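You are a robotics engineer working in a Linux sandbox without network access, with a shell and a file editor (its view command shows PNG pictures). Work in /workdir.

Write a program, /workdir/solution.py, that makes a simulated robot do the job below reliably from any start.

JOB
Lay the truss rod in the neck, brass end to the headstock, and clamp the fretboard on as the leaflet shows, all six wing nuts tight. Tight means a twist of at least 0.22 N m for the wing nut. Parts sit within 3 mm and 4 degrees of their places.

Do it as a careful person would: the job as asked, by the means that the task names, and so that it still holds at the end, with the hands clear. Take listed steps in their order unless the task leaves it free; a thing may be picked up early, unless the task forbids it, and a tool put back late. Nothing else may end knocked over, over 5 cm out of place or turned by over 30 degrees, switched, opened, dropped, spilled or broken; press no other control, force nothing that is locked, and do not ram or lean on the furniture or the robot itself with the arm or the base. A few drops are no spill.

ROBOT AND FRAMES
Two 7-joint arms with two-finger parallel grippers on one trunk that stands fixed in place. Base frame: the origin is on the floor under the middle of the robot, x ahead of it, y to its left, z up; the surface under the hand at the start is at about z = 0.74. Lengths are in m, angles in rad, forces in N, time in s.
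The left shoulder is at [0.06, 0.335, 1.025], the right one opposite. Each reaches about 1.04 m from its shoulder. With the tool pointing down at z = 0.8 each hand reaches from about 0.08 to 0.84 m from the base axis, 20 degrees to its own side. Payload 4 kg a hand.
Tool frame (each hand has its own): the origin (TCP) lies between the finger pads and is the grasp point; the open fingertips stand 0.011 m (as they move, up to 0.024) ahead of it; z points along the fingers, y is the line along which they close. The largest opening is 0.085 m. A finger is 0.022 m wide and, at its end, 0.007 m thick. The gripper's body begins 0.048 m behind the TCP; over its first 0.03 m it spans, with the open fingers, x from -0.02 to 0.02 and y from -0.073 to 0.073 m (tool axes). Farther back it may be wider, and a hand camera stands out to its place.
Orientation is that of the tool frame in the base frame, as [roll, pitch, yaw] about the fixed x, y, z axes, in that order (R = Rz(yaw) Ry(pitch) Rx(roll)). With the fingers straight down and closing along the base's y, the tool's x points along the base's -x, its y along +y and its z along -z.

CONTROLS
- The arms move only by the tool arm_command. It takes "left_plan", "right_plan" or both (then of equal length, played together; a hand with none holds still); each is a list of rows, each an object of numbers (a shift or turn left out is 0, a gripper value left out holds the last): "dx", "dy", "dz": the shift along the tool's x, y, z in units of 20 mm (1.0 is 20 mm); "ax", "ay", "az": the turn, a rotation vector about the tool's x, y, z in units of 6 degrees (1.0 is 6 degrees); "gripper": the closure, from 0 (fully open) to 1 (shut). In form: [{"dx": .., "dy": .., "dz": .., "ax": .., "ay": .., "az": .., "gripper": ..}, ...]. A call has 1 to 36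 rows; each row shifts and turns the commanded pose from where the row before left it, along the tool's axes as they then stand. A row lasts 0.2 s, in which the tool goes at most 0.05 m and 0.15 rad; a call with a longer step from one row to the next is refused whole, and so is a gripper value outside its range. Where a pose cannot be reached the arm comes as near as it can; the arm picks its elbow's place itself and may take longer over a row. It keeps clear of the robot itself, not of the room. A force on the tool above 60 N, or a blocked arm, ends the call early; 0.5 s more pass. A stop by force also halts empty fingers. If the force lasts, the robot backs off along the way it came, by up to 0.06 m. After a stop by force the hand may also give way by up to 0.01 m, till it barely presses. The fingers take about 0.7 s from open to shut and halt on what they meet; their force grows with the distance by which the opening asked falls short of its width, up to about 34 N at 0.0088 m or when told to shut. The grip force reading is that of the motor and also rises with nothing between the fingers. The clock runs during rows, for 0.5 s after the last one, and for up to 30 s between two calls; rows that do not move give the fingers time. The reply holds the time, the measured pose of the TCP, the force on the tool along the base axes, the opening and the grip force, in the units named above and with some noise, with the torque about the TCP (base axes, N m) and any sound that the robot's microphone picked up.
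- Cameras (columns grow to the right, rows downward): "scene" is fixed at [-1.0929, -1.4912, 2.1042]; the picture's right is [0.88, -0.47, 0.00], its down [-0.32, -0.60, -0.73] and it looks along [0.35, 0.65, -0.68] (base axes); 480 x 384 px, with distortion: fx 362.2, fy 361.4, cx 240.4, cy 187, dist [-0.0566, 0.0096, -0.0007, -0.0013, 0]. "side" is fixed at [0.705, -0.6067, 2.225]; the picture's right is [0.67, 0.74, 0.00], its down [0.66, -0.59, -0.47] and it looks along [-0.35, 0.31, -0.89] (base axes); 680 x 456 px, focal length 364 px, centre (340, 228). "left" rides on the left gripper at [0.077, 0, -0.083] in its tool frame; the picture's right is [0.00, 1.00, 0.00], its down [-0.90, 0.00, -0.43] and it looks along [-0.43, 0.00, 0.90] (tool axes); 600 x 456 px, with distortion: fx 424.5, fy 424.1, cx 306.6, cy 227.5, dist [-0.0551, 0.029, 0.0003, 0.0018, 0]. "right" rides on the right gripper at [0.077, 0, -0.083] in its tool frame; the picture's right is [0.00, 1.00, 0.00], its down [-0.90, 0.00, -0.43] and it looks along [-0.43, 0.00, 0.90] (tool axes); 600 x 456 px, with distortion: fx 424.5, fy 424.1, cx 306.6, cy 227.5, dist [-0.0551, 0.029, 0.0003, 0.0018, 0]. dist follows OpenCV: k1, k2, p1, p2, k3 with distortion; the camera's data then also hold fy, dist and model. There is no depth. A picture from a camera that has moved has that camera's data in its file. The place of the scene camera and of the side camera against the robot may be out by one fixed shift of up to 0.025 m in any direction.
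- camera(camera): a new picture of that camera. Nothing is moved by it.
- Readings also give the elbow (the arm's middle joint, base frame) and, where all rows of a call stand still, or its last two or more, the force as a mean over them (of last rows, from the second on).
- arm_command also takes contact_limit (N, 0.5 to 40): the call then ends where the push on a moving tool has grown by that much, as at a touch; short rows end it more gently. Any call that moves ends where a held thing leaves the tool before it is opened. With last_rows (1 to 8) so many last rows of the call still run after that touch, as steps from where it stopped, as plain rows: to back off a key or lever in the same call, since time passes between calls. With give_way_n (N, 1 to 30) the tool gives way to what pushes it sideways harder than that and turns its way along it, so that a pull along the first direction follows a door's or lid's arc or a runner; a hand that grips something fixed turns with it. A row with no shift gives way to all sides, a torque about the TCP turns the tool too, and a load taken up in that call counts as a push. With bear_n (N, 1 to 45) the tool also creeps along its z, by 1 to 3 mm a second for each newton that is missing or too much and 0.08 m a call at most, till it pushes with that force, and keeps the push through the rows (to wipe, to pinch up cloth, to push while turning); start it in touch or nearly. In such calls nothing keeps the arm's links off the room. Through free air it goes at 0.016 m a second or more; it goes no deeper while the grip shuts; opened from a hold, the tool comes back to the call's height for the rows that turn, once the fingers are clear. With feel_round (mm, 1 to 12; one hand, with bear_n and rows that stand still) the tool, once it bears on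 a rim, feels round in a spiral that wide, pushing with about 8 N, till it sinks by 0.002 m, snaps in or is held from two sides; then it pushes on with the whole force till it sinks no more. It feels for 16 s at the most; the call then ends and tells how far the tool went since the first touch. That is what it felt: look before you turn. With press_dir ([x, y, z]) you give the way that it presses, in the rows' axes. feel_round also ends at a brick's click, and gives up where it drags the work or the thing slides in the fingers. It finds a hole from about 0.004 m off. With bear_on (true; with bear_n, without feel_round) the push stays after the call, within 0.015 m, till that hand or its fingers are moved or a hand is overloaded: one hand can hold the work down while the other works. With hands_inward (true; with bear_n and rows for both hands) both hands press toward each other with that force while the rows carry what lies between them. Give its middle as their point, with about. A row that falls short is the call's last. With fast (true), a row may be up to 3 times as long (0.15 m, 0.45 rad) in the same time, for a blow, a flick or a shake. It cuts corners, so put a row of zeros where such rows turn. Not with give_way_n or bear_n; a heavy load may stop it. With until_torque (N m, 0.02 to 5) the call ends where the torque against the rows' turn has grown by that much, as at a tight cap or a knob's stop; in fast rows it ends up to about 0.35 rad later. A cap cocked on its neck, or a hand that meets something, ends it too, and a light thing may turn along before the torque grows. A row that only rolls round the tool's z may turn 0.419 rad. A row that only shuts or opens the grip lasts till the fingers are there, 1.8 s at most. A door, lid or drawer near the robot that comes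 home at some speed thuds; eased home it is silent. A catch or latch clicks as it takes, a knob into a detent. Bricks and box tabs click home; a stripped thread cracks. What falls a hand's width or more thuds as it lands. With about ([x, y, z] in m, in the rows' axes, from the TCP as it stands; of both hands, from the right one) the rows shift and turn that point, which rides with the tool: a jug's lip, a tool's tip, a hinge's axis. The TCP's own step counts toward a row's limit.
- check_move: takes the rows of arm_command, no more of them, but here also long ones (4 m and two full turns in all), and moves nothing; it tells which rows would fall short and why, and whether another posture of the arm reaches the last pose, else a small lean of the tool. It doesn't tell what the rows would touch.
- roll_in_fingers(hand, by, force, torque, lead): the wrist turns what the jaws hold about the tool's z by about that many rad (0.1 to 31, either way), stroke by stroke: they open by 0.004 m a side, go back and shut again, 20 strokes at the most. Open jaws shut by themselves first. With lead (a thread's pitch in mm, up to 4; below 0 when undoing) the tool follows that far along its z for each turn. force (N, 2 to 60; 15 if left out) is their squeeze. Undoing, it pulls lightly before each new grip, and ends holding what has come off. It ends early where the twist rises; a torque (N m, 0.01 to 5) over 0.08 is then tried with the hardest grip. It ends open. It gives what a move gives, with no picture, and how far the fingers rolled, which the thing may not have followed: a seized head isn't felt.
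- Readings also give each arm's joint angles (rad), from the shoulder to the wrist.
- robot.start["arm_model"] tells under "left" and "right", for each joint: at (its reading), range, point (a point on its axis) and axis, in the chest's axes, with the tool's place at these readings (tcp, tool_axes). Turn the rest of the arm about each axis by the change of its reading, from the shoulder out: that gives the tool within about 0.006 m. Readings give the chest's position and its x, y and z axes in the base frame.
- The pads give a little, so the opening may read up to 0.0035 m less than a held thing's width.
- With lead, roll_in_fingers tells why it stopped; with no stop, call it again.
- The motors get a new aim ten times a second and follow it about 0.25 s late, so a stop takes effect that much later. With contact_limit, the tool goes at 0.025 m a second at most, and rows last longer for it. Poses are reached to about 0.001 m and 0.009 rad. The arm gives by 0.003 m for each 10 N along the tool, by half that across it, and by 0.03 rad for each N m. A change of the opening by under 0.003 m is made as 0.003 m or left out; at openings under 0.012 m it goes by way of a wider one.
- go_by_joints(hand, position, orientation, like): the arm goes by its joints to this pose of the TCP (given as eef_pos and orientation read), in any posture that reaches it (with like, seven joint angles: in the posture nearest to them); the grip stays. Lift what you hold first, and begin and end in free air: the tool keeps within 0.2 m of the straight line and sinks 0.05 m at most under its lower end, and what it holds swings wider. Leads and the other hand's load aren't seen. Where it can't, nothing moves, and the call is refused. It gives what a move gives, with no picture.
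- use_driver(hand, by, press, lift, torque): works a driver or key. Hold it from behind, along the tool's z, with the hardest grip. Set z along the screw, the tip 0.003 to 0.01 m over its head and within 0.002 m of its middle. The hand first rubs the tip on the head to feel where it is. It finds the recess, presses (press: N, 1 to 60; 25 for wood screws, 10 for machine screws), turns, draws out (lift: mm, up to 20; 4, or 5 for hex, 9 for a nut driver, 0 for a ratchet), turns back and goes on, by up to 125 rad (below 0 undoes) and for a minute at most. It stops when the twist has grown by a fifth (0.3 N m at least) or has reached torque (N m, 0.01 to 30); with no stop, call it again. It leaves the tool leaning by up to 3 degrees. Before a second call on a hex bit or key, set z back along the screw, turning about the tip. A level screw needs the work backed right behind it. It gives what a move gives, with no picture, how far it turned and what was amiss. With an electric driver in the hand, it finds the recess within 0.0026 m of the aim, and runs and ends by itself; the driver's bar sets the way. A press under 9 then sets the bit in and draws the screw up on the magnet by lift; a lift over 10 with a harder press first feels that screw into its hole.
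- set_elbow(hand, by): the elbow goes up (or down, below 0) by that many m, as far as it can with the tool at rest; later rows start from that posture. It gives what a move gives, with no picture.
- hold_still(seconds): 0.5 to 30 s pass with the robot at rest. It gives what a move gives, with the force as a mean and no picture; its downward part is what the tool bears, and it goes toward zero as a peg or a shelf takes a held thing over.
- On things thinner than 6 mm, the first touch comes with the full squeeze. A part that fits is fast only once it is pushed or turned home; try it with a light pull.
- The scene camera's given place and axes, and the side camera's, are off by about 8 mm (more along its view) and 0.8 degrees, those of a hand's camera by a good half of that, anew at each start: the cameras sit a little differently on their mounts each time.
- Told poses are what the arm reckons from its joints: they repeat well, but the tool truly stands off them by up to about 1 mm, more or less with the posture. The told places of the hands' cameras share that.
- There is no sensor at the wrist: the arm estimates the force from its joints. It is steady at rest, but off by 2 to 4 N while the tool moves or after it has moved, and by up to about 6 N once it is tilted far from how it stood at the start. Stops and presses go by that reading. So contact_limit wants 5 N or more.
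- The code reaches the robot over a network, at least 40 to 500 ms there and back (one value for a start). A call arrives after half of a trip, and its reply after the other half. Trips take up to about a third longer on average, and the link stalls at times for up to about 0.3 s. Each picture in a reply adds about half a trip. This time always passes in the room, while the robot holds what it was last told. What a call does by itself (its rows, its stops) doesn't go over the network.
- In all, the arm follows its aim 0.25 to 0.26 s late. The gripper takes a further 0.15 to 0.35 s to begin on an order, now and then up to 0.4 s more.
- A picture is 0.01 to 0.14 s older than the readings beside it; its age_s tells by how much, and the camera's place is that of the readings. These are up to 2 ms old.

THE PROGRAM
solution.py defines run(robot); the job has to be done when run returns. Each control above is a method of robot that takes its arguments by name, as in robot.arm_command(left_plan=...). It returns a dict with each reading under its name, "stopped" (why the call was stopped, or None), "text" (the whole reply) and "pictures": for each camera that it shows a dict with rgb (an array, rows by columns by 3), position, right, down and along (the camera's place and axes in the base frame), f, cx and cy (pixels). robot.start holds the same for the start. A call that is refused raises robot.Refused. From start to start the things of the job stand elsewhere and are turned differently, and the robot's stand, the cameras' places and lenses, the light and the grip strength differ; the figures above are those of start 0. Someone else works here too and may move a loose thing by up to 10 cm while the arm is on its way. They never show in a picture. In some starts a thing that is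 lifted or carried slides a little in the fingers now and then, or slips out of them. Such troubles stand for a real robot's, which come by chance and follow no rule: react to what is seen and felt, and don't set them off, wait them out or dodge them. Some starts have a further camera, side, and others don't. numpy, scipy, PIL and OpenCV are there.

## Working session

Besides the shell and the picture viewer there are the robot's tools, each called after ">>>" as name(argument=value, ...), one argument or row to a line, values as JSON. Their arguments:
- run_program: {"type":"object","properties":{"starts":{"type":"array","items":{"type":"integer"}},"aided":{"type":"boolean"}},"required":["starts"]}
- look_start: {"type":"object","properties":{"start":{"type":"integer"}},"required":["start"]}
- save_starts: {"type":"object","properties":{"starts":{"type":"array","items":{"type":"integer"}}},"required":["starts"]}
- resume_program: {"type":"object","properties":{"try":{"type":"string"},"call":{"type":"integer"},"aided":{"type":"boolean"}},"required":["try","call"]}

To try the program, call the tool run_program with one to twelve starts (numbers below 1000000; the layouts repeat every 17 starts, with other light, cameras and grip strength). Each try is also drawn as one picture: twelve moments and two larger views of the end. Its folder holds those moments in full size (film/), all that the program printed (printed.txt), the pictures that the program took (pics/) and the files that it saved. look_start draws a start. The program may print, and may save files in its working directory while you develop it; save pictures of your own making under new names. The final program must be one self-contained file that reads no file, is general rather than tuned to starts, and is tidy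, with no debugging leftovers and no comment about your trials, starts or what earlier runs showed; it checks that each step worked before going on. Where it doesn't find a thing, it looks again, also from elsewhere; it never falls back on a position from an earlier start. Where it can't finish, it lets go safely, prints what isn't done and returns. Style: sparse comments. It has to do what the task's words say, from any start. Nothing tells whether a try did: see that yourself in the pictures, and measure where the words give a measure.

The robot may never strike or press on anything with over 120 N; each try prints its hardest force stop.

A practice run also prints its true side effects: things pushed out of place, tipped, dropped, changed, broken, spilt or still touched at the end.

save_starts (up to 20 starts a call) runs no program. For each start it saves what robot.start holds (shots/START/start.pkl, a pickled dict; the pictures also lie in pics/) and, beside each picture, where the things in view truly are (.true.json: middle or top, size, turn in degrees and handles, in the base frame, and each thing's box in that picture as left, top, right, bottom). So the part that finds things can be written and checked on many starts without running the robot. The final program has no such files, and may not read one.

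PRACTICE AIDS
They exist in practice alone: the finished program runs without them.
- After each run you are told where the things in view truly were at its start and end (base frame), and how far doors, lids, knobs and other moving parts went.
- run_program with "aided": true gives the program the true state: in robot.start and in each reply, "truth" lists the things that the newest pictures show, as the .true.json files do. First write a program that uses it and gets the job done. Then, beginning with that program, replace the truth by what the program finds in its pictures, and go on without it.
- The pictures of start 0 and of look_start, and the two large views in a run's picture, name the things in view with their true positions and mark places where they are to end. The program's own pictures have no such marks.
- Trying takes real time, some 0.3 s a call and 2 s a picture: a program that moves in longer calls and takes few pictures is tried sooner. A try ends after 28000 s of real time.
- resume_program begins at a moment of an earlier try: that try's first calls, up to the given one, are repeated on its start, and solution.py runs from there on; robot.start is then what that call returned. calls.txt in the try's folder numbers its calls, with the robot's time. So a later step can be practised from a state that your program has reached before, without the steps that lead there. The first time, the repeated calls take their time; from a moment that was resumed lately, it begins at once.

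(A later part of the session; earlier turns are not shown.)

```bash
cd /workdir; mkdir -p dev view; cat > dev/truths.py <<'E'
import json,glob,pickle,sys
for s in range(17):
    seen={}
    for f in glob.glob(f'shots/{s}/pics/*.true.json'):
        for t in json.load(open(f))['things']:
            seen[(t['name'],tuple(t['centre']))]=t
    st=pickle.load(open(f'shots/{s}/start.pkl','rb'))
    print('=== start',s, list(st['pictures']), st['left_eef_pos'], st['right_eef_pos'], st['chest position'])
    for k,t in sorted(seen.items()):
        print('  ',t['name'].ljust(28),t['centre'],t['size'],t['yaw'],t['tilt'],t['foot_top_z'], {a:b for a,b in t.items() if a not in('name','centre','size','yaw','tilt','foot_top_z','box')} or '')
E
python3 dev/truths.py
```

```text
=== start 0 ['scene', 'right', 'left', 'side'] [0.4411, 0.1291, 1.0413] [0.5449, -0.3107, 0.998] [-0.0001, 0.0, 1.0249]
   blue truss rod               [0.773, 0.376, 0.745] [0.425, 0.006, 0.009] -89.0 0 [0.74, 0.749] 
   brass locating pin           [0.604, -0.231, 0.766] [0.005, 0.005, 0.03] -88.0 0 [0.751, 0.781] 
   brass locating pin           [0.606, -0.287, 0.766] [0.005, 0.005, 0.03] -88.0 0 [0.751, 0.781] 
   long maple caul              [0.689, -0.137, 0.752] [0.44, 0.05, 0.024] -92.0 0 [0.74, 0.764] 
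   neck clamping jig            [0.557, 0.19, 0.79] [0.68, 0.13, 0.101] -90.0 0 [0.74, 0.841] 
   red clamp bar                [0.758, 0.031, 0.746] [0.025, 0.124, 0.012] -8.0 0 [0.74, 0.752] 
   red clamp bar                [0.759, -0.156, 0.746] [0.025, 0.124, 0.012] 0.0 0 [0.74, 0.752] 
   red clamp bar                [0.879, -0.212, 0.746] [0.025, 0.124, 0.012] 5.0 0 [0.74, 0.752] 
   short brace                  [0.567, -0.564, 0.745] [0.048, 0.006, 0.011] 0.0 0 [0.74, 0.751] 
   slotted rosewood fretboard   [0.697, 0.354, 0.76] [0.47, 0.057, 0.006] -86.0 0 [0.757, 0.763] 
   wing nut                     [0.433, -0.005, 0.748] [0.039, 0.017, 0.021] -54.0 90 [0.74, 0.757] 
   wing nut                     [0.545, -0.194, 0.757] [0.039, 0.017, 0.021] -39.0 90 [0.743, 0.771] 
   wing nut                     [0.694, -0.403, 0.748] [0.039, 0.017, 0.021] 45.0 90 [0.74, 0.757] 
   wing nut                     [0.761, -0.27, 0.748] [0.039, 0.017, 0.021] 4.0 90 [0.74, 0.757] 
   wing nut                     [0.774, -0.331, 0.748] [0.039, 0.017, 0.021] 120.0 90 [0.74, 0.757] 
   wing nut board               [0.557, -0.261, 0.75] [0.17, 0.14, 0.021] -88.0 0 [0.74, 0.761] 
=== start 1 ['scene', 'right', 'left', 'side'] [0.5137, 0.1796, 1.0024] [0.4857, -0.2431, 1.0387] [-0.0001, 0.0001, 1.0249]
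   blue truss rod               [0.75, 0.329, 0.745] [0.425, 0.006, 0.009] -89.0 0 [0.74, 0.749] 
   brass locating pin           [0.58, -0.224, 0.766] [0.005, 0.005, 0.03] -86.0 0 [0.751, 0.781] 
   brass locating pin           [0.584, -0.28, 0.766] [0.005, 0.005, 0.03] -86.0 0 [0.751, 0.781] 
   long maple caul              [0.682, -0.139, 0.752] [0.44, 0.05, 0.024] -91.0 0 [0.74, 0.764] 
   neck clamping jig            [0.557, 0.19, 0.79] [0.68, 0.13, 0.101] -90.0 0 [0.74, 0.841] 
   red clamp bar                [0.757, 0.01, 0.746] [0.025, 0.124, 0.012] 0.0 0 [0.74, 0.752] 
   red clamp bar                [0.773, -0.173, 0.746] [0.025, 0.124, 0.012] 179.0 0 [0.74, 0.752] 
   red clamp bar                [0.781, -0.378, 0.746] [0.025, 0.124, 0.012] 164.0 0 [0.74, 0.752] 
   slotted rosewood fretboard   [0.679, 0.37, 0.76] [0.47, 0.057, 0.006] -89.0 0 [0.757, 0.763] 
   wing nut                     [0.38, -0.386, 0.748] [0.039, 0.017, 0.021] -76.0 90 [0.74, 0.757] 
   wing nut                     [0.387, -0.269, 0.748] [0.039, 0.017, 0.021] 166.0 90 [0.74, 0.757] 
   wing nut                     [0.516, -0.24, 0.757] [0.039, 0.017, 0.021] 133.0 90 [0.749, 0.766] 
   wing nut                     [0.587, -0.412, 0.748] [0.039, 0.017, 0.021] -131.0 90 [0.74, 0.757] 
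   wing nut                     [0.747, -0.063, 0.75] [0.039, 0.017, 0.021] 80.0 80 [0.732, 0.767] 
   wing nut                     [0.919, -0.142, 0.748] [0.039, 0.017, 0.021] -78.0 90 [0.74, 0.757] 
   wing nut board               [0.534, -0.256, 0.75] [0.17, 0.14, 0.021] -86.0 0 [0.74, 0.761] 
=== start 2 ['scene', 'right', 'left', 'side'] [0.453, 0.0776, 1.0384] [0.5545, -0.4687, 1.0061] [0.0001, -0.0001, 1.0248]
   blue truss rod               [0.767, 0.288, 0.745] [0.425, 0.006, 0.009] -88.0 0 [0.74, 0.749] 
   brass locating pin           [0.6, -0.348, 0.766] [0.005, 0.005, 0.03] -90.0 0 [0.751, 0.781] 
   brass locating pin           [0.6, -0.292, 0.766] [0.005, 0.005, 0.03] -90.0 0 [0.751, 0.781] 
   long maple caul              [0.674, -0.21, 0.752] [0.44, 0.05, 0.024] -92.0 0 [0.74, 0.764] 
   neck clamping jig            [0.557, 0.14, 0.79] [0.68, 0.13, 0.101] -90.0 0 [0.74, 0.841] 
   red clamp bar                [0.748, -0.031, 0.746] [0.025, 0.124, 0.012] 7.0 0 [0.74, 0.752] 
   red clamp bar                [0.817, -0.347, 0.746] [0.025, 0.124, 0.012] -26.0 0 [0.74, 0.752] 
   red clamp bar                [0.9, -0.296, 0.746] [0.025, 0.124, 0.012] -169.0 0 [0.74, 0.752] 
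   short brace                  [0.567, -0.614, 0.745] [0.048, 0.006, 0.011] 0.0 0 [0.74, 0.751] 
   short brace                  [0.587, -0.658, 0.745] [0.048, 0.006, 0.011] 3.0 0 [0.74, 0.751] 
   slotted rosewood fretboard   [0.69, 0.287, 0.76] [0.47, 0.057, 0.006] -95.0 0 [0.757, 0.763] 
   wing nut                     [0.502, -0.462, 0.748] [0.039, 0.017, 0.021] 50.0 90 [0.74, 0.757] 
   wing nut                     [0.666, -0.502, 0.748] [0.039, 0.017, 0.021] -155.0 90 [0.74, 0.757] 
   wing nut                     [0.743, -0.194, 0.748] [0.039, 0.017, 0.021] 116.0 90 [0.74, 0.757] 
   wing nut                     [0.753, -0.461, 0.748] [0.039, 0.017, 0.021] 152.0 90 [0.74, 0.757] 
   wing nut board               [0.552, -0.32, 0.75] [0.17, 0.14, 0.021] -90.0 0 [0.74, 0.761] 
=== start 3 ['scene', 'right', 'left', 'side'] [0.4391, 0.136, 1.0915] [0.5355, -0.3936, 1.0349] [0.0003, -0.0002, 1.0247]
   blue truss rod               [0.753, 0.327, 0.745] [0.425, 0.006, 0.009] -90.0 0 [0.74, 0.749] 
   brass locating pin           [0.563, -0.274, 0.766] [0.005, 0.005, 0.03] -82.0 0 [0.751, 0.781] 
   brass locating pin           [0.571, -0.329, 0.766] [0.005, 0.005, 0.03] -82.0 0 [0.751, 0.781] 
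   long maple caul              [0.667, -0.153, 0.752] [0.44, 0.05, 0.024] -91.0 0 [0.74, 0.764] 
   neck clamping jig            [0.557, 0.19, 0.79] [0.68, 0.13, 0.101] -90.0 0 [0.74, 0.841] 
   red clamp bar                [0.727, -0.183, 0.746] [0.025, 0.124, 0.012] -4.0 0 [0.74, 0.752] 
   red clamp bar                [0.756, 0.029, 0.746] [0.025, 0.124, 0.012] 0.0 0 [0.74, 0.752] 
   red clamp bar                [0.818, -0.298, 0.746] [0.025, 0.124, 0.012] 138.0 0 [0.74, 0.752] 
   short brace                  [0.567, -0.564, 0.745] [0.048, 0.006, 0.011] 0.0 0 [0.74, 0.751] 
   short brace                  [0.587, -0.608, 0.745] [0.048, 0.006, 0.011] 3.0 0 [0.74, 0.751] 
   slotted rosewood fretboard   [0.679, 0.334, 0.76] [0.47, 0.057, 0.006] -88.0 0 [0.757, 0.763] 
   wing nut                     [0.389, -0.119, 0.748] [0.039, 0.017, 0.021] -82.0 90 [0.74, 0.757] 
   wing nut                     [0.501, -0.237, 0.757] [0.039, 0.017, 0.021] -87.0 90 [0.742, 0.772] 
   wing nut                     [0.514, -0.364, 0.757] [0.039, 0.017, 0.021] 114.0 90 [0.749, 0.766] 
   wing nut                     [0.787, -0.19, 0.748] [0.039, 0.017, 0.021] 105.0 90 [0.74, 0.757] 
   wing nut board               [0.52, -0.308, 0.75] [0.17, 0.14, 0.021] -82.0 0 [0.74, 0.761] 
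=== start 4 ['scene', 'right', 'left', 'side'] [0.5109, 0.1823, 0.9917] [0.5012, -0.2117, 0.9934] [-0.0001, -0.0, 1.0248]
   blue truss rod               [0.746, 0.335, 0.745] [0.425, 0.006, 0.009] -92.0 0 [0.74, 0.749] 
   brass locating pin           [0.6, -0.298, 0.766] [0.005, 0.005, 0.03] -90.0 0 [0.751, 0.781] 
   brass locating pin           [0.6, -0.242, 0.766] [0.005, 0.005, 0.03] -90.0 0 [0.751, 0.781] 
   long maple caul              [0.674, -0.137, 0.752] [0.44, 0.05, 0.024] -89.0 0 [0.74, 0.764] 
   neck clamping jig            [0.557, 0.19, 0.79] [0.68, 0.13, 0.101] -90.0 0 [0.74, 0.841] 
   red clamp bar                [0.757, 0.033, 0.746] [0.025, 0.124, 0.012] -178.0 0 [0.74, 0.752] 
   red clamp bar                [0.889, -0.343, 0.746] [0.025, 0.124, 0.012] -117.0 0 [0.74, 0.752] 
   red clamp bar                [0.892, -0.2, 0.746] [0.025, 0.124, 0.012] -130.0 0 [0.74, 0.752] 
   slotted rosewood fretboard   [0.679, 0.375, 0.76] [0.47, 0.057, 0.006] -91.0 0 [0.757, 0.763] 
   wing nut                     [0.398, -0.244, 0.748] [0.039, 0.017, 0.021] -75.0 90 [0.74, 0.757] 
   wing nut                     [0.464, -0.416, 0.748] [0.039, 0.017, 0.021] 0.0 90 [0.74, 0.757] 
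   wing nut                     [0.532, -0.235, 0.757] [0.039, 0.017, 0.021] 3.0 90 [0.749, 0.766] 
   wing nut                     [0.598, -0.445, 0.748] [0.039, 0.017, 0.021] -92.0 90 [0.74, 0.757] 
   wing nut                     [0.738, -0.12, 0.748] [0.039, 0.017, 0.021] 106.0 90 [0.74, 0.757] 
   wing nut                     [0.759, -0.193, 0.748] [0.039, 0.017, 0.021] 56.0 90 [0.74, 0.757] 
   wing nut board               [0.552, -0.27, 0.75] [0.17, 0.14, 0.021] -90.0 0 [0.74, 0.761] 
=== start 5 ['scene', 'right', 'left', 'side'] [0.4389, 0.1366, 1.0891] [0.4181, -0.1919, 1.0867] [0.0001, -0.0, 1.0248]
   blue truss rod               [0.772, 0.327, 0.745] [0.425, 0.006, 0.009] -90.0 0 [0.74, 0.749] 
   brass locating pin           [0.591, -0.225, 0.766] [0.005, 0.005, 0.03] -89.0 0 [0.751, 0.781] 
   brass locating pin           [0.592, -0.281, 0.766] [0.005, 0.005, 0.03] -89.0 0 [0.751, 0.781] 
   long maple caul              [0.684, -0.15, 0.752] [0.44, 0.05, 0.024] -90.0 0 [0.74, 0.764] 
   neck clamping jig            [0.557, 0.19, 0.79] [0.68, 0.13, 0.101] -90.0 0 [0.74, 0.841] 
   red clamp bar                [0.741, 0.006, 0.746] [0.025, 0.124, 0.012] -3.0 0 [0.74, 0.752] 
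   red clamp bar                [0.813, -0.14, 0.746] [0.025, 0.124, 0.012] 91.0 0 [0.74, 0.752] 
   red clamp bar                [0.888, -0.305, 0.746] [0.025, 0.124, 0.012] 143.0 0 [0.74, 0.752] 
   slotted rosewood fretboard   [0.685, 0.388, 0.76] [0.47, 0.057, 0.006] -90.0 0 [0.757, 0.763] 
   wing nut                     [0.337, -0.133, 0.748] [0.039, 0.017, 0.021] -15.0 90 [0.74, 0.757] 
   wing nut                     [0.387, -0.072, 0.748] [0.039, 0.017, 0.021] 78.0 90 [0.74, 0.757] 
   wing nut                     [0.396, -0.246, 0.748] [0.039, 0.017, 0.021] -1.0 90 [0.74, 0.757] 
   wing nut                     [0.569, -0.417, 0.748] [0.039, 0.017, 0.021] -123.0 90 [0.74, 0.757] 
   wing nut                     [0.75, -0.298, 0.748] [0.039, 0.017, 0.021] -122.0 90 [0.74, 0.757] 
   wing nut                     [0.764, -0.22, 0.748] [0.039, 0.017, 0.021] -138.0 90 [0.74, 0.757] 
   wing nut board               [0.544, -0.254, 0.75] [0.17, 0.14, 0.021] -89.0 0 [0.74, 0.761] 
=== start 6 ['scene', 'right', 'left', 'side'] [0.4407, 0.1304, 1.0683] [0.499, -0.2163, 0.9902] [0.0001, 0.0002, 1.0249]
   blue truss rod               [0.76, 0.308, 0.745] [0.425, 0.006, 0.009] -93.0 0 [0.74, 0.749] 
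   brass locating pin           [0.596, -0.236, 0.766] [0.005, 0.005, 0.03] -88.0 0 [0.751, 0.781] 
   brass locating pin           [0.599, -0.292, 0.766] [0.005, 0.005, 0.03] -88.0 0 [0.751, 0.781] 
   long maple caul              [0.67, -0.136, 0.752] [0.44, 0.05, 0.024] -90.0 0 [0.74, 0.764] 
   neck clamping jig            [0.557, 0.19, 0.79] [0.68, 0.13, 0.101] -90.0 0 [0.74, 0.841] 
   red clamp bar                [0.738, -0.172, 0.746] [0.025, 0.124, 0.012] -6.0 0 [0.74, 0.752] 
   red clamp bar                [0.754, 0.013, 0.746] [0.025, 0.124, 0.012] 8.0 0 [0.74, 0.752] 
   red clamp bar                [0.839, -0.245, 0.746] [0.025, 0.124, 0.012] -168.0 0 [0.74, 0.752] 
   slotted rosewood fretboard   [0.683, 0.377, 0.76] [0.47, 0.057, 0.006] -87.0 0 [0.757, 0.763] 
   wing nut                     [0.345, -0.22, 0.748] [0.039, 0.017, 0.021] 32.0 90 [0.74, 0.757] 
   wing nut                     [0.355, -0.154, 0.748] [0.039, 0.017, 0.021] 99.0 90 [0.74, 0.757] 
   wing nut                     [0.388, -0.08, 0.748] [0.039, 0.017, 0.021] -91.0 90 [0.74, 0.757] 
   wing nut                     [0.498, -0.395, 0.748] [0.039, 0.017, 0.021] 9.0 90 [0.74, 0.757] 
   wing nut                     [0.568, -0.398, 0.748] [0.039, 0.017, 0.021] 3.0 90 [0.74, 0.757] 
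   wing nut                     [0.776, -0.285, 0.748] [0.039, 0.017, 0.021] 43.0 90 [0.74, 0.757] 
   wing nut board               [0.549, -0.266, 0.75] [0.17, 0.14, 0.021] -88.0 0 [0.74, 0.761] 
=== start 7 ['scene', 'right', 'left', 'side'] [0.5323, 0.1082, 1.0208] [0.4784, -0.2584, 1.033] [0.0001, -0.0, 1.025]
   blue truss rod               [0.74, 0.205, 0.745] [0.425, 0.006, 0.009] -91.0 0 [0.74, 0.749] 
   brass locating pin           [0.6, -0.398, 0.766] [0.005, 0.005, 0.03] -90.0 0 [0.751, 0.781] 
   brass locating pin           [0.6, -0.342, 0.766] [0.005, 0.005, 0.03] -90.0 0 [0.751, 0.781] 
   long maple caul              [0.686, -0.235, 0.752] [0.44, 0.05, 0.024] -88.0 0 [0.74, 0.764] 
   neck clamping jig            [0.557, 0.09, 0.79] [0.68, 0.13, 0.101] -90.0 0 [0.74, 0.841] 
   red clamp bar                [0.503, -0.522, 0.746] [0.025, 0.124, 0.012] -88.0 0 [0.74, 0.752] 
   red clamp bar                [0.754, -0.118, 0.746] [0.025, 0.124, 0.012] -3.0 0 [0.74, 0.752] 
   red clamp bar                [0.839, -0.243, 0.746] [0.025, 0.124, 0.012] -89.0 0 [0.74, 0.752] 
   slotted rosewood fretboard   [0.681, 0.29, 0.76] [0.47, 0.057, 0.006] -90.0 0 [0.757, 0.763] 
   wing nut                     [0.309, -0.333, 0.748] [0.039, 0.017, 0.021] 27.0 90 [0.74, 0.757] 
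   wing nut                     [0.399, -0.083, 0.748] [0.039, 0.017, 0.021] 151.0 90 [0.74, 0.757] 
   wing nut                     [0.674, -0.524, 0.748] [0.039, 0.017, 0.021] -59.0 90 [0.74, 0.757] 
   wing nut                     [0.783, -0.369, 0.748] [0.039, 0.017, 0.021] 70.0 90 [0.74, 0.757] 
   wing nut                     [0.791, -0.303, 0.748] [0.039, 0.017, 0.021] 160.0 90 [0.74, 0.757] 
   wing nut                     [0.91, -0.29, 0.748] [0.039, 0.017, 0.021] -156.0 90 [0.74, 0.757] 
   wing nut board               [0.552, -0.37, 0.75] [0.17, 0.14, 0.021] -90.0 0 [0.74, 0.761] 
=== start 8 ['scene', 'right', 'left', 'side'] [0.4337, 0.1526, 1.0567] [0.4212, -0.1855, 1.0854] [-0.0002, -0.0, 1.0249]
   blue truss rod               [0.749, 0.447, 0.745] [0.425, 0.006, 0.009] -92.0 0 [0.74, 0.749] 
   brass locating pin           [0.592, -0.127, 0.766] [0.005, 0.005, 0.03] -88.0 0 [0.751, 0.781] 
   brass locating pin           [0.594, -0.182, 0.766] [0.005, 0.005, 0.03] -88.0 0 [0.751, 0.781] 
   long maple caul              [0.676, -0.084, 0.752] [0.44, 0.05, 0.024] -87.0 0 [0.74, 0.764] 
   neck clamping jig            [0.557, 0.29, 0.79] [0.68, 0.13, 0.101] -90.0 0 [0.74, 0.841] 
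   red clamp bar                [0.752, 0.149, 0.746] [0.025, 0.124, 0.012] 8.0 0 [0.74, 0.752] 
   red clamp bar                [0.878, -0.162, 0.746] [0.025, 0.124, 0.012] 103.0 0 [0.74, 0.752] 
   red clamp bar                [0.9, -0.238, 0.746] [0.025, 0.124, 0.012] 103.0 0 [0.74, 0.752] 
   slotted rosewood fretboard   [0.678, 0.454, 0.76] [0.47, 0.057, 0.006] -89.0 0 [0.757, 0.763] 
   wing nut                     [0.308, -0.003, 0.748] [0.039, 0.017, 0.021] -99.0 90 [0.74, 0.757] 
   wing nut                     [0.358, 0.126, 0.748] [0.039, 0.017, 0.021] -31.0 90 [0.74, 0.757] 
   wing nut                     [0.47, -0.25, 0.748] [0.039, 0.017, 0.021] 13.0 90 [0.734, 0.762] 
   wing nut                     [0.6, -0.3, 0.748] [0.039, 0.017, 0.021] -133.0 90 [0.74, 0.757] 
   wing nut                     [0.75, -0.221, 0.748] [0.039, 0.017, 0.021] 65.0 90 [0.74, 0.757] 
   wing nut                     [0.809, -0.071, 0.748] [0.039, 0.017, 0.021] 148.0 90 [0.74, 0.757] 
   wing nut board               [0.545, -0.156, 0.75] [0.17, 0.14, 0.021] -88.0 0 [0.74, 0.761] 
=== start 9 ['scene', 'right', 'left', 'side'] [0.5426, 0.0294, 1.0921] [0.4473, -0.4399, 1.073] [-0.0002, 0.0001, 1.0247]
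   blue truss rod               [0.752, 0.134, 0.745] [0.425, 0.006, 0.009] -88.0 0 [0.74, 0.749] 
   brass locating pin           [0.6, -0.498, 0.766] [0.005, 0.005, 0.03] -90.0 0 [0.751, 0.781] 
   brass locating pin           [0.6, -0.442, 0.766] [0.005, 0.005, 0.03] -90.0 0 [0.751, 0.781] 
   long maple caul              [0.685, -0.334, 0.752] [0.44, 0.05, 0.024] -90.0 0 [0.74, 0.764] 
   neck clamping jig            [0.557, -0.01, 0.79] [0.68, 0.13, 0.101] -90.0 0 [0.74, 0.841] 
   red clamp bar                [0.751, -0.197, 0.746] [0.025, 0.124, 0.012] 1.0 0 [0.74, 0.752] 
   red clamp bar                [0.769, -0.392, 0.746] [0.025, 0.124, 0.012] 9.0 0 [0.74, 0.752] 
   red clamp bar                [0.918, -0.472, 0.746] [0.025, 0.124, 0.012] 164.0 0 [0.74, 0.752] 
   slotted rosewood fretboard   [0.683, 0.141, 0.76] [0.47, 0.057, 0.006] -92.0 0 [0.757, 0.763] 
   wing nut                     [0.445, -0.602, 0.748] [0.039, 0.017, 0.021] 69.0 90 [0.74, 0.757] 
   wing nut                     [0.487, -0.375, 0.75] [0.039, 0.017, 0.021] -177.0 146 [0.736, 0.763] 
   wing nut                     [0.557, -0.596, 0.748] [0.039, 0.017, 0.021] 17.0 90 [0.74, 0.757] 
   wing nut                     [0.571, -0.481, 0.757] [0.039, 0.017, 0.021] -62.0 90 [0.743, 0.771] 
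   wing nut                     [0.722, -0.615, 0.748] [0.039, 0.017, 0.021] 27.0 90 [0.74, 0.757] 
   wing nut                     [0.851, -0.572, 0.748] [0.039, 0.017, 0.021] 87.0 90 [0.74, 0.757] 
   wing nut board               [0.552, -0.47, 0.75] [0.17, 0.14, 0.021] -90.0 0 [0.74, 0.761] 
=== start 10 ['scene', 'right', 'left', 'side'] [0.4564, 0.0552, 1.0036] [0.5072, -0.4006, 1.0491] [0.0, -0.0, 1.0248]
   blue truss rod               [0.761, 0.236, 0.745] [0.425, 0.006, 0.009] -89.0 0 [0.74, 0.749] 
   brass locating pin           [0.582, -0.336, 0.766] [0.005, 0.005, 0.03] -87.0 0 [0.751, 0.781] 
   brass locating pin           [0.584, -0.392, 0.766] [0.005, 0.005, 0.03] -87.0 0 [0.751, 0.781] 
   long maple caul              [0.668, -0.257, 0.752] [0.44, 0.05, 0.024] -91.0 0 [0.74, 0.764] 
   neck clamping jig            [0.557, 0.09, 0.79] [0.68, 0.13, 0.101] -90.0 0 [0.74, 0.841] 
   red clamp bar                [0.548, -0.504, 0.746] [0.025, 0.124, 0.012] 78.0 0 [0.74, 0.752] 
   red clamp bar                [0.754, -0.082, 0.746] [0.025, 0.124, 0.012] -3.0 0 [0.74, 0.752] 
   red clamp bar                [0.919, -0.335, 0.746] [0.025, 0.124, 0.012] -35.0 0 [0.74, 0.752] 
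   slotted rosewood fretboard   [0.69, 0.275, 0.76] [0.47, 0.057, 0.006] -86.0 0 [0.757, 0.763] 
   wing nut                     [0.327, -0.165, 0.748] [0.039, 0.017, 0.021] 129.0 90 [0.74, 0.757] 
   wing nut                     [0.363, -0.305, 0.748] [0.039, 0.017, 0.021] 60.0 90 [0.74, 0.757] 
   wing nut                     [0.409, -0.048, 0.748] [0.039, 0.017, 0.021] -178.0 90 [0.74, 0.757] 
   wing nut                     [0.734, -0.329, 0.748] [0.039, 0.017, 0.021] -72.0 90 [0.74, 0.757] 
   wing nut                     [0.738, -0.237, 0.748] [0.039, 0.017, 0.021] 134.0 90 [0.74, 0.757] 
   wing nut                     [0.797, -0.289, 0.748] [0.039, 0.017, 0.021] -64.0 90 [0.74, 0.757] 
   wing nut board               [0.535, -0.367, 0.75] [0.17, 0.14, 0.021] -87.0 0 [0.74, 0.761] 
=== start 11 ['scene', 'right', 'left', 'side'] [0.4482, 0.1029, 1.0873] [0.453, -0.3001, 1.0614] [0.0001, -0.0002, 1.0248]
   blue truss rod               [0.758, 0.321, 0.745] [0.425, 0.006, 0.009] -92.0 0 [0.74, 0.749] 
   brass locating pin           [0.579, -0.247, 0.766] [0.005, 0.005, 0.03] -85.0 0 [0.751, 0.781] 
   brass locating pin           [0.584, -0.303, 0.766] [0.005, 0.005, 0.03] -85.0 0 [0.751, 0.781] 
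   long maple caul              [0.68, -0.139, 0.752] [0.44, 0.05, 0.024] -90.0 0 [0.74, 0.764] 
   neck clamping jig            [0.557, 0.19, 0.79] [0.68, 0.13, 0.101] -90.0 0 [0.74, 0.841] 
   red clamp bar                [0.745, -0.344, 0.746] [0.025, 0.124, 0.012] -1.0 0 [0.74, 0.752] 
   red clamp bar                [0.747, -0.162, 0.746] [0.025, 0.124, 0.012] -9.0 0 [0.74, 0.752] 
   red clamp bar                [0.751, 0.024, 0.746] [0.025, 0.124, 0.012] -8.0 0 [0.74, 0.752] 
   slotted rosewood fretboard   [0.691, 0.347, 0.76] [0.47, 0.057, 0.006] -87.0 0 [0.757, 0.763] 
   wing nut                     [0.377, -0.428, 0.748] [0.039, 0.017, 0.021] 42.0 90 [0.74, 0.757] 
   wing nut                     [0.486, -0.253, 0.757] [0.039, 0.017, 0.021] -19.0 90 [0.749, 0.766] 
   wing nut                     [0.592, -0.202, 0.757] [0.039, 0.017, 0.021] 160.0 90 [0.749, 0.766] 
   wing nut                     [0.656, -0.434, 0.748] [0.039, 0.017, 0.021] 124.0 90 [0.74, 0.757] 
   wing nut                     [0.906, -0.16, 0.748] [0.039, 0.017, 0.021] -153.0 90 [0.74, 0.757] 
   wing nut                     [0.908, -0.348, 0.748] [0.039, 0.017, 0.021] -79.0 90 [0.74, 0.757] 
   wing nut board               [0.534, -0.28, 0.75] [0.17, 0.14, 0.021] -85.0 0 [0.74, 0.761] 
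=== start 12 ['scene', 'right', 'left', 'side'] [0.452, 0.0853, 1.0449] [0.4898, -0.4289, 1.0047] [0.0001, 0.0, 1.0248]
   blue truss rod               [0.765, 0.197, 0.745] [0.425, 0.006, 0.009] -90.0 0 [0.74, 0.749] 
   brass locating pin           [0.594, -0.373, 0.766] [0.005, 0.005, 0.03] -88.0 0 [0.751, 0.781] 
   brass locating pin           [0.596, -0.429, 0.766] [0.005, 0.005, 0.03] -88.0 0 [0.751, 0.781] 
   long maple caul              [0.68, -0.351, 0.752] [0.44, 0.05, 0.024] -89.0 0 [0.74, 0.764] 
   neck clamping jig            [0.557, 0.04, 0.79] [0.68, 0.13, 0.101] -90.0 0 [0.74, 0.841] 
   red clamp bar                [0.741, -0.134, 0.746] [0.025, 0.124, 0.012] 179.0 0 [0.74, 0.752] 
   red clamp bar                [0.749, -0.464, 0.746] [0.025, 0.124, 0.012] 4.0 0 [0.74, 0.752] 
   red clamp bar                [0.896, -0.381, 0.746] [0.025, 0.124, 0.012] -50.0 0 [0.74, 0.752] 
   short brace                  [0.567, -0.714, 0.745] [0.048, 0.006, 0.011] 0.0 0 [0.74, 0.751] 
   slotted rosewood fretboard   [0.702, 0.203, 0.76] [0.47, 0.057, 0.006] -87.0 0 [0.757, 0.763] 
   wing nut                     [0.344, -0.082, 0.748] [0.039, 0.017, 0.021] -97.0 90 [0.74, 0.757] 
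   wing nut                     [0.422, -0.346, 0.748] [0.039, 0.017, 0.021] 79.0 90 [0.74, 0.757] 
   wing nut                     [0.554, -0.567, 0.748] [0.039, 0.017, 0.021] -87.0 90 [0.74, 0.757] 
   wing nut                     [0.757, -0.354, 0.748] [0.039, 0.017, 0.021] 0.0 90 [0.74, 0.757] 
   wing nut                     [0.902, -0.468, 0.748] [0.039, 0.017, 0.021] 89.0 90 [0.74, 0.757] 
   wing nut board               [0.547, -0.402, 0.75] [0.17, 0.14, 0.021] -88.0 0 [0.74, 0.761] 
=== start 13 ['scene', 'right', 'left', 'side'] [0.3752, -0.0115, 1.0125] [0.515, -0.4822, 1.0478] [-0.0001, 0.0, 1.0249]
   blue truss rod               [0.774, 0.214, 0.745] [0.425, 0.006, 0.009] -91.0 0 [0.74, 0.749] 
   brass locating pin           [0.6, -0.448, 0.766] [0.005, 0.005, 0.03] -90.0 0 [0.751, 0.781] 
   brass locating pin           [0.6, -0.392, 0.766] [0.005, 0.005, 0.03] -90.0 0 [0.751, 0.781] 
   long maple caul              [0.69, -0.348, 0.752] [0.44, 0.05, 0.024] -92.0 0 [0.74, 0.764] 
   neck clamping jig            [0.557, 0.04, 0.79] [0.68, 0.13, 0.101] -90.0 0 [0.74, 0.841] 
   red clamp bar                [0.758, -0.105, 0.746] [0.025, 0.124, 0.012] 6.0 0 [0.74, 0.752] 
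   red clamp bar                [0.842, -0.373, 0.746] [0.025, 0.124, 0.012] 112.0 0 [0.74, 0.752] 
   red clamp bar                [0.866, -0.452, 0.746] [0.025, 0.124, 0.012] 98.0 0 [0.74, 0.752] 
   short brace                  [0.567, -0.714, 0.745] [0.048, 0.006, 0.011] 0.0 0 [0.74, 0.751] 
   slotted rosewood fretboard   [0.687, 0.203, 0.76] [0.47, 0.057, 0.006] -89.0 0 [0.757, 0.763] 
   wing nut                     [0.323, -0.333, 0.748] [0.039, 0.017, 0.021] 141.0 90 [0.74, 0.757] 
   wing nut                     [0.386, -0.14, 0.748] [0.039, 0.017, 0.021] -92.0 90 [0.74, 0.757] 
   wing nut                     [0.426, -0.353, 0.748] [0.039, 0.017, 0.021] -110.0 90 [0.74, 0.757] 
   wing nut                     [0.527, -0.597, 0.748] [0.039, 0.017, 0.021] 76.0 90 [0.74, 0.757] 
   wing nut                     [0.615, -0.538, 0.748] [0.039, 0.017, 0.021] 95.0 90 [0.74, 0.757] 
   wing nut board               [0.552, -0.42, 0.75] [0.17, 0.14, 0.021] -90.0 0 [0.74, 0.761] 
=== start 14 ['scene', 'right', 'left', 'side'] [0.4367, 0.1439, 1.0918] [0.5176, -0.3462, 1.0191] [-0.0001, 0.0001, 1.0247]
   blue truss rod               [0.759, 0.336, 0.745] [0.425, 0.006, 0.009] -88.0 0 [0.74, 0.749] 
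   brass locating pin           [0.584, -0.244, 0.766] [0.005, 0.005, 0.03] -85.0 0 [0.751, 0.781] 
   brass locating pin           [0.589, -0.3, 0.766] [0.005, 0.005, 0.03] -85.0 0 [0.751, 0.781] 
   long maple caul              [0.689, -0.146, 0.752] [0.44, 0.05, 0.024] -93.0 0 [0.74, 0.764] 
   red clamp bar                [0.757, -0.145, 0.746] [0.025, 0.124, 0.012] 0.0 0 [0.74, 0.752] 
   red clamp bar                [0.757, 0.01, 0.746] [0.025, 0.124, 0.012] 0.0 0 [0.74, 0.752] 
   red clamp bar                [0.836, -0.226, 0.746] [0.025, 0.124, 0.012] -34.0 0 [0.74, 0.752] 
   short brace                  [0.567, -0.564, 0.745] [0.048, 0.006, 0.011] 0.0 0 [0.74, 0.751] 
   slotted rosewood fretboard   [0.684, 0.377, 0.76] [0.47, 0.057, 0.006] -94.0 0 [0.757, 0.763] 
   wing nut                     [0.351, -0.322, 0.748] [0.039, 0.017, 0.021] 16.0 90 [0.74, 0.757] 
   wing nut                     [0.431, -0.15, 0.748] [0.039, 0.017, 0.021] 13.0 90 [0.74, 0.757] 
   wing nut                     [0.489, -0.405, 0.748] [0.039, 0.017, 0.021] 160.0 90 [0.74, 0.757] 
   wing nut                     [0.57, -0.372, 0.748] [0.039, 0.017, 0.021] 35.0 126 [0.735, 0.761] 
   wing nut                     [0.587, -0.18, 0.75] [0.039, 0.017, 0.021] 15.0 81 [0.739, 0.761] 
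   wing nut                     [0.757, -0.352, 0.748] [0.039, 0.017, 0.021] -93.0 90 [0.74, 0.757] 
   wing nut board               [0.539, -0.276, 0.75] [0.17, 0.14, 0.021] -85.0 0 [0.74, 0.761] 
=== start 15 ['scene', 'right', 'left', 'side'] [0.5289, 0.1249, 0.9962] [0.4489, -0.3061, 1.075] [-0.0001, 0.0, 1.0248]
   blue truss rod               [0.762, 0.235, 0.745] [0.425, 0.006, 0.009] -90.0 0 [0.74, 0.749] 
   brass locating pin           [0.6, -0.398, 0.766] [0.005, 0.005, 0.03] -90.0 0 [0.751, 0.781] 
   brass locating pin           [0.6, -0.342, 0.766] [0.005, 0.005, 0.03] -90.0 0 [0.751, 0.781] 
   fretboard rest               [0.699, 0.291, 0.748] [0.3, 0.068, 0.017] -86.0 0 [0.74, 0.757] 
   long maple caul              [0.682, -0.285, 0.752] [0.44, 0.05, 0.024] -93.0 0 [0.74, 0.764] 
   neck clamping jig            [0.557, 0.09, 0.79] [0.68, 0.13, 0.101] -90.0 0 [0.74, 0.841] 
   red clamp bar                [0.75, -0.128, 0.746] [0.025, 0.124, 0.012] 1.0 0 [0.74, 0.752] 
   red clamp bar                [0.799, -0.325, 0.746] [0.025, 0.124, 0.012] -65.0 0 [0.74, 0.752] 
   red clamp bar                [0.916, -0.379, 0.746] [0.025, 0.124, 0.012] -176.0 0 [0.74, 0.752] 
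   slotted rosewood fretboard   [0.699, 0.291, 0.76] [0.47, 0.057, 0.006] -86.0 0 [0.757, 0.763] 
   wing nut                     [0.397, -0.433, 0.748] [0.039, 0.017, 0.021] -169.0 90 [0.74, 0.757] 
   wing nut                     [0.438, -0.323, 0.748] [0.039, 0.017, 0.021] -172.0 90 [0.74, 0.757] 
   wing nut                     [0.531, -0.292, 0.757] [0.039, 0.017, 0.021] -97.0 90 [0.749, 0.766] 
   wing nut                     [0.584, -0.296, 0.757] [0.039, 0.017, 0.021] -87.0 90 [0.749, 0.766] 
   wing nut                     [0.781, -0.241, 0.748] [0.039, 0.017, 0.021] 167.0 90 [0.74, 0.757] 
   wing nut board               [0.552, -0.37, 0.75] [0.17, 0.14, 0.021] -90.0 0 [0.74, 0.761] 
=== start 16 ['scene', 'right', 'left', 'side'] [0.4498, 0.0959, 1.0659] [0.4714, -0.2715, 1.0352] [0.0001, -0.0, 1.0247]
   blue truss rod               [0.751, 0.33, 0.745] [0.425, 0.006, 0.009] -90.0 0 [0.74, 0.749] 
   brass locating pin           [0.6, -0.348, 0.766] [0.005, 0.005, 0.03] -90.0 0 [0.751, 0.781] 
   brass locating pin           [0.6, -0.292, 0.766] [0.005, 0.005, 0.03] -90.0 0 [0.751, 0.781] 
   fretboard rest               [0.679, 0.296, 0.748] [0.3, 0.068, 0.017] -92.0 0 [0.74, 0.757] 
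   long maple caul              [0.678, -0.252, 0.752] [0.44, 0.05, 0.024] -89.0 0 [0.74, 0.764] 
   neck clamping jig            [0.557, 0.14, 0.79] [0.68, 0.13, 0.101] -90.0 0 [0.74, 0.841] 
   red clamp bar                [0.744, -0.223, 0.746] [0.025, 0.124, 0.012] 4.0 0 [0.74, 0.752] 
   red clamp bar                [0.751, -0.054, 0.746] [0.025, 0.124, 0.012] -1.0 0 [0.74, 0.752] 
   red clamp bar                [0.878, -0.202, 0.746] [0.025, 0.124, 0.012] -86.0 0 [0.74, 0.752] 
   slotted rosewood fretboard   [0.679, 0.296, 0.76] [0.47, 0.057, 0.006] -92.0 0 [0.757, 0.763] 
   wing nut                     [0.404, -0.128, 0.748] [0.039, 0.017, 0.021] 46.0 90 [0.74, 0.757] 
   wing nut                     [0.57, -0.458, 0.748] [0.039, 0.017, 0.021] -24.0 90 [0.74, 0.757] 
   wing nut                     [0.788, -0.334, 0.748] [0.039, 0.017, 0.021] 95.0 90 [0.74, 0.757] 
   wing nut                     [0.805, -0.193, 0.748] [0.039, 0.017, 0.021] -107.0 90 [0.74, 0.757] 
   wing nut                     [0.846, -0.325, 0.748] [0.039, 0.017, 0.021] -168.0 90 [0.74, 0.757] 
   wing nut board               [0.552, -0.32, 0.75] [0.17, 0.14, 0.021] -90.0 0 [0.74, 0.761] 
```

>>> look_start(
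  start=1,
)

```text
t: 0.0
left_eef_pos: [0.5137, 0.1796, 1.0024]
left_orientation: [-3.14, 0.002, -3.14]
left_ft_force: [0.0, 0.0, 0.0]
left_ft_torque: [0.0, 0.0, 0.0]
left_width: 0.0853
left_grip_force: 0.0
left_joint angles: [-0.185, 0.578, -0.857, 1.417, 0.436, 1.342, 2.452]
left_elbow: [0.2802, 0.3788, 1.38]
right_eef_pos: [0.4857, -0.2431, 1.0387]
right_orientation: [3.14, 0.003, -3.138]
right_ft_force: [0.0, 0.0, 0.0]
right_ft_torque: [0.0, 0.0, 0.0]
right_width: 0.0853
right_grip_force: 0.0
right_joint angles: [-0.476, 0.517, -1.089, 1.484, 0.461, 1.415, 2.517]
right_elbow: [0.2371, -0.4312, 1.3929]
chest position: [-0.0001, 0.0001, 1.0249]
chest axes: [[1.0, 0.0004, 0.0], [-0.0004, 1.0, 0.0], [0.0, 0.0, 1.0]]
pictures: runs/002_start1/pics/000_scene.png, runs/002_start1/pics/000_right.png, runs/002_start1/pics/000_left.png, runs/002_start1/pics/000_side.png
```

```bash
cd /workdir; cat > dev/mont.py <<'E'
import sys,cv2,numpy as np
def mont(files,out,cols=2,scale=1.0):
    ims=[cv2.imread(f) for f in files]
    ims=[cv2.resize(i,None,fx=scale,fy=scale,interpolation=cv2.INTER_CUBIC if scale>1 else cv2.INTER_AREA) for i in ims]
    h=max(i.shape[0] for i in ims); w=max(i.shape[1] for i in ims)
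    rows=(len(ims)+cols-1)//cols
    M=np.zeros((rows*h,cols*w,3),np.uint8)
    for k,i in enumerate(ims):
        r,c=divmod(k,cols); M[r*h:r*h+i.shape[0],c*w:c*w+i.shape[1]]=i
        cv2.putText(M,'/'.join(files[k].split('/')[-3:]),(c*w+3,r*h+12),0,0.4,(0,255,255),1)
    cv2.imwrite(out,M)
if __name__=='__main__':
    mont(sys.argv[4:],sys.argv[1],int(sys.argv[2]),float(sys.argv[3]))
E
python3 dev/mont.py view/a.png 3 1 shots/{1,2,3,4,5,6}/pics/000_right.png;python3 dev/mont.py view/b.png 3 1 shots/{1,2,3,4,5,6}/pics/000_left.png
```

```text
(no output)
```

View /workdir/view/a.png

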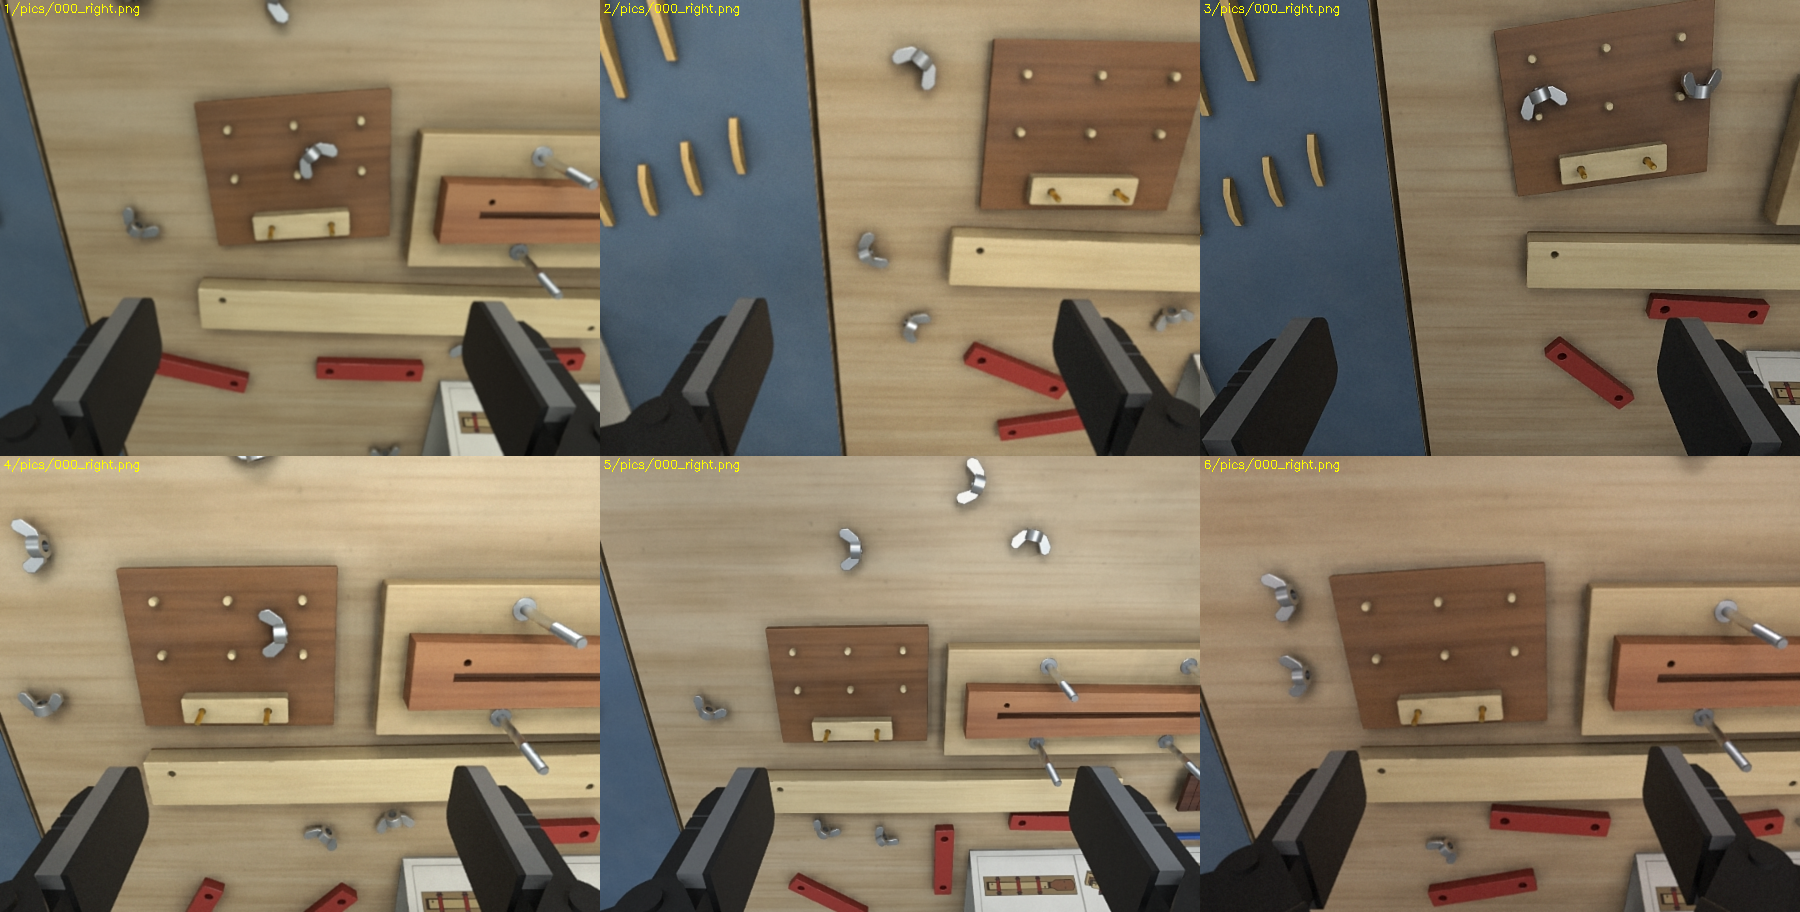

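View /workdir/view/b.png

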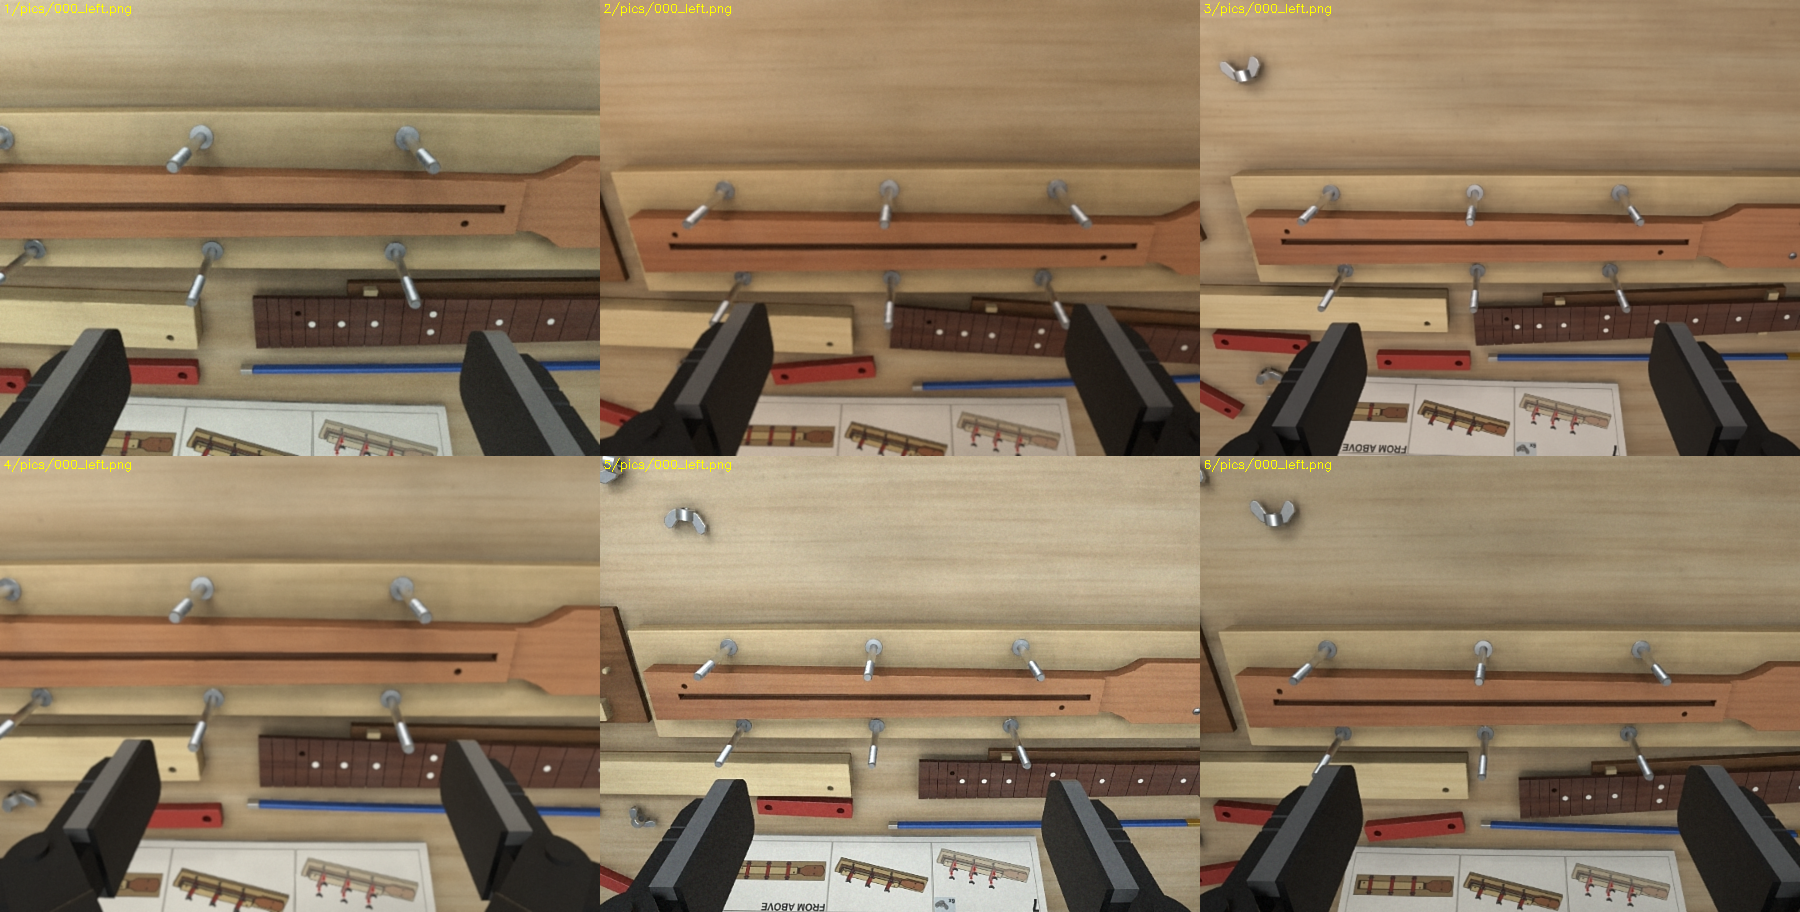

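```bash
cd /workdir; cat > dev/lib0.py <<'E'
import numpy as np, cv2, json, pickle
from scipy.spatial.transform import Rotation as Rot
DOWN=np.diag([-1.,1,-1])
def rz(a): return Rot.from_euler('z',a).as_matrix()
def ry(a): return Rot.from_euler('y',a).as_matrix()
def rx(a): return Rot.from_euler('x',a).as_matrix()
class R0:
    def __init__(s,robot):
        s.r=robot; s.last=robot.start; s.n=0
    def pose(s,h):
        return np.array(s.last[h+'_eef_pos'],float), Rot.from_euler('xyz',s.last[h+'_orientation']).as_matrix()
    def rows(s,p0,R0,p1,R1,step=0.045,ast=0.14,grip=None):
        rv=Rot.from_matrix(R0.T@R1).as_rotvec()
        n=max(1,int(np.ceil(max(np.linalg.norm(p1-p0)/step,np.linalg.norm(rv)/ast))))
        out=[];R=R0
        for i in range(n):
            d=R.T@(p1-p0)/n/0.02; a=rv/n/np.radians(6)
            row=dict(dx=d[0],dy=d[1],dz=d[2],ax=a[0],ay=a[1],az=a[2])
            if grip is not None: row['gripper']=grip
            out.append({k:float(v) for k,v in row.items()})
            R=R@Rot.from_rotvec(rv/n).as_matrix()
        return out
    def go(s,h,p,R=None,grip=None,step=0.045,**kw):
        p0,R0=s.pose(h)
        if R is None: R=R0
        rows=s.rows(p0,R0,np.array(p,float),R,step=step,grip=grip)
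        for i in range(0,len(rows),36):
            s.last=s.r.arm_command(**{h+'_plan':rows[i:i+36]},**kw)
            if s.last['stopped']: break
        p1,R1=s.pose(h)
        print('go',h,np.round(p,4),'err',np.round((p1-p)*1000,1),np.round(np.degrees(Rot.from_matrix(R1@R.T).as_rotvec()),2),s.last['stopped'],'t',s.last['t'],list(s.last['pictures']))
        return s.last
    def shot(s,cam,name):
        r=s.r.camera(camera=cam); s.last={**s.last,**r}
        p=r['pictures'][cam]
        cv2.imwrite(name+'.png',p['rgb'][:,:,::-1]); pickle.dump(r,open(name+'.pkl','wb'))
        return p
E
cat dev/lib0.py > solution.py; cat >> solution.py <<'E'
def run(robot):
    b=R0(robot)
    print([a for a in dir(robot) if not a.startswith('_')])
    b.go('left',[0.62,0.10,1.05],ry(-0.45)@DOWN)
    print(b.last['text'])
    print(b.last.keys())
    b.shot('left','leaf0')
    print(b.last['text'])
    for i,y in enumerate([0.2,0.08,-0.04]):
        b.go('left',[0.74,y,0.99],ry(-0.5)@DOWN)
        b.shot('left','leafa%d'%i)
    for i,y in enumerate([-0.04,0.08,0.2]):
        b.go('left',[0.74,y,0.90],ry(-0.4)@DOWN)
        b.shot('left','leafb%d'%i)
    b.go('left',[0.62,0.10,1.05],ry(-0.45)@DOWN)
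E
```

```text
(no output)
```

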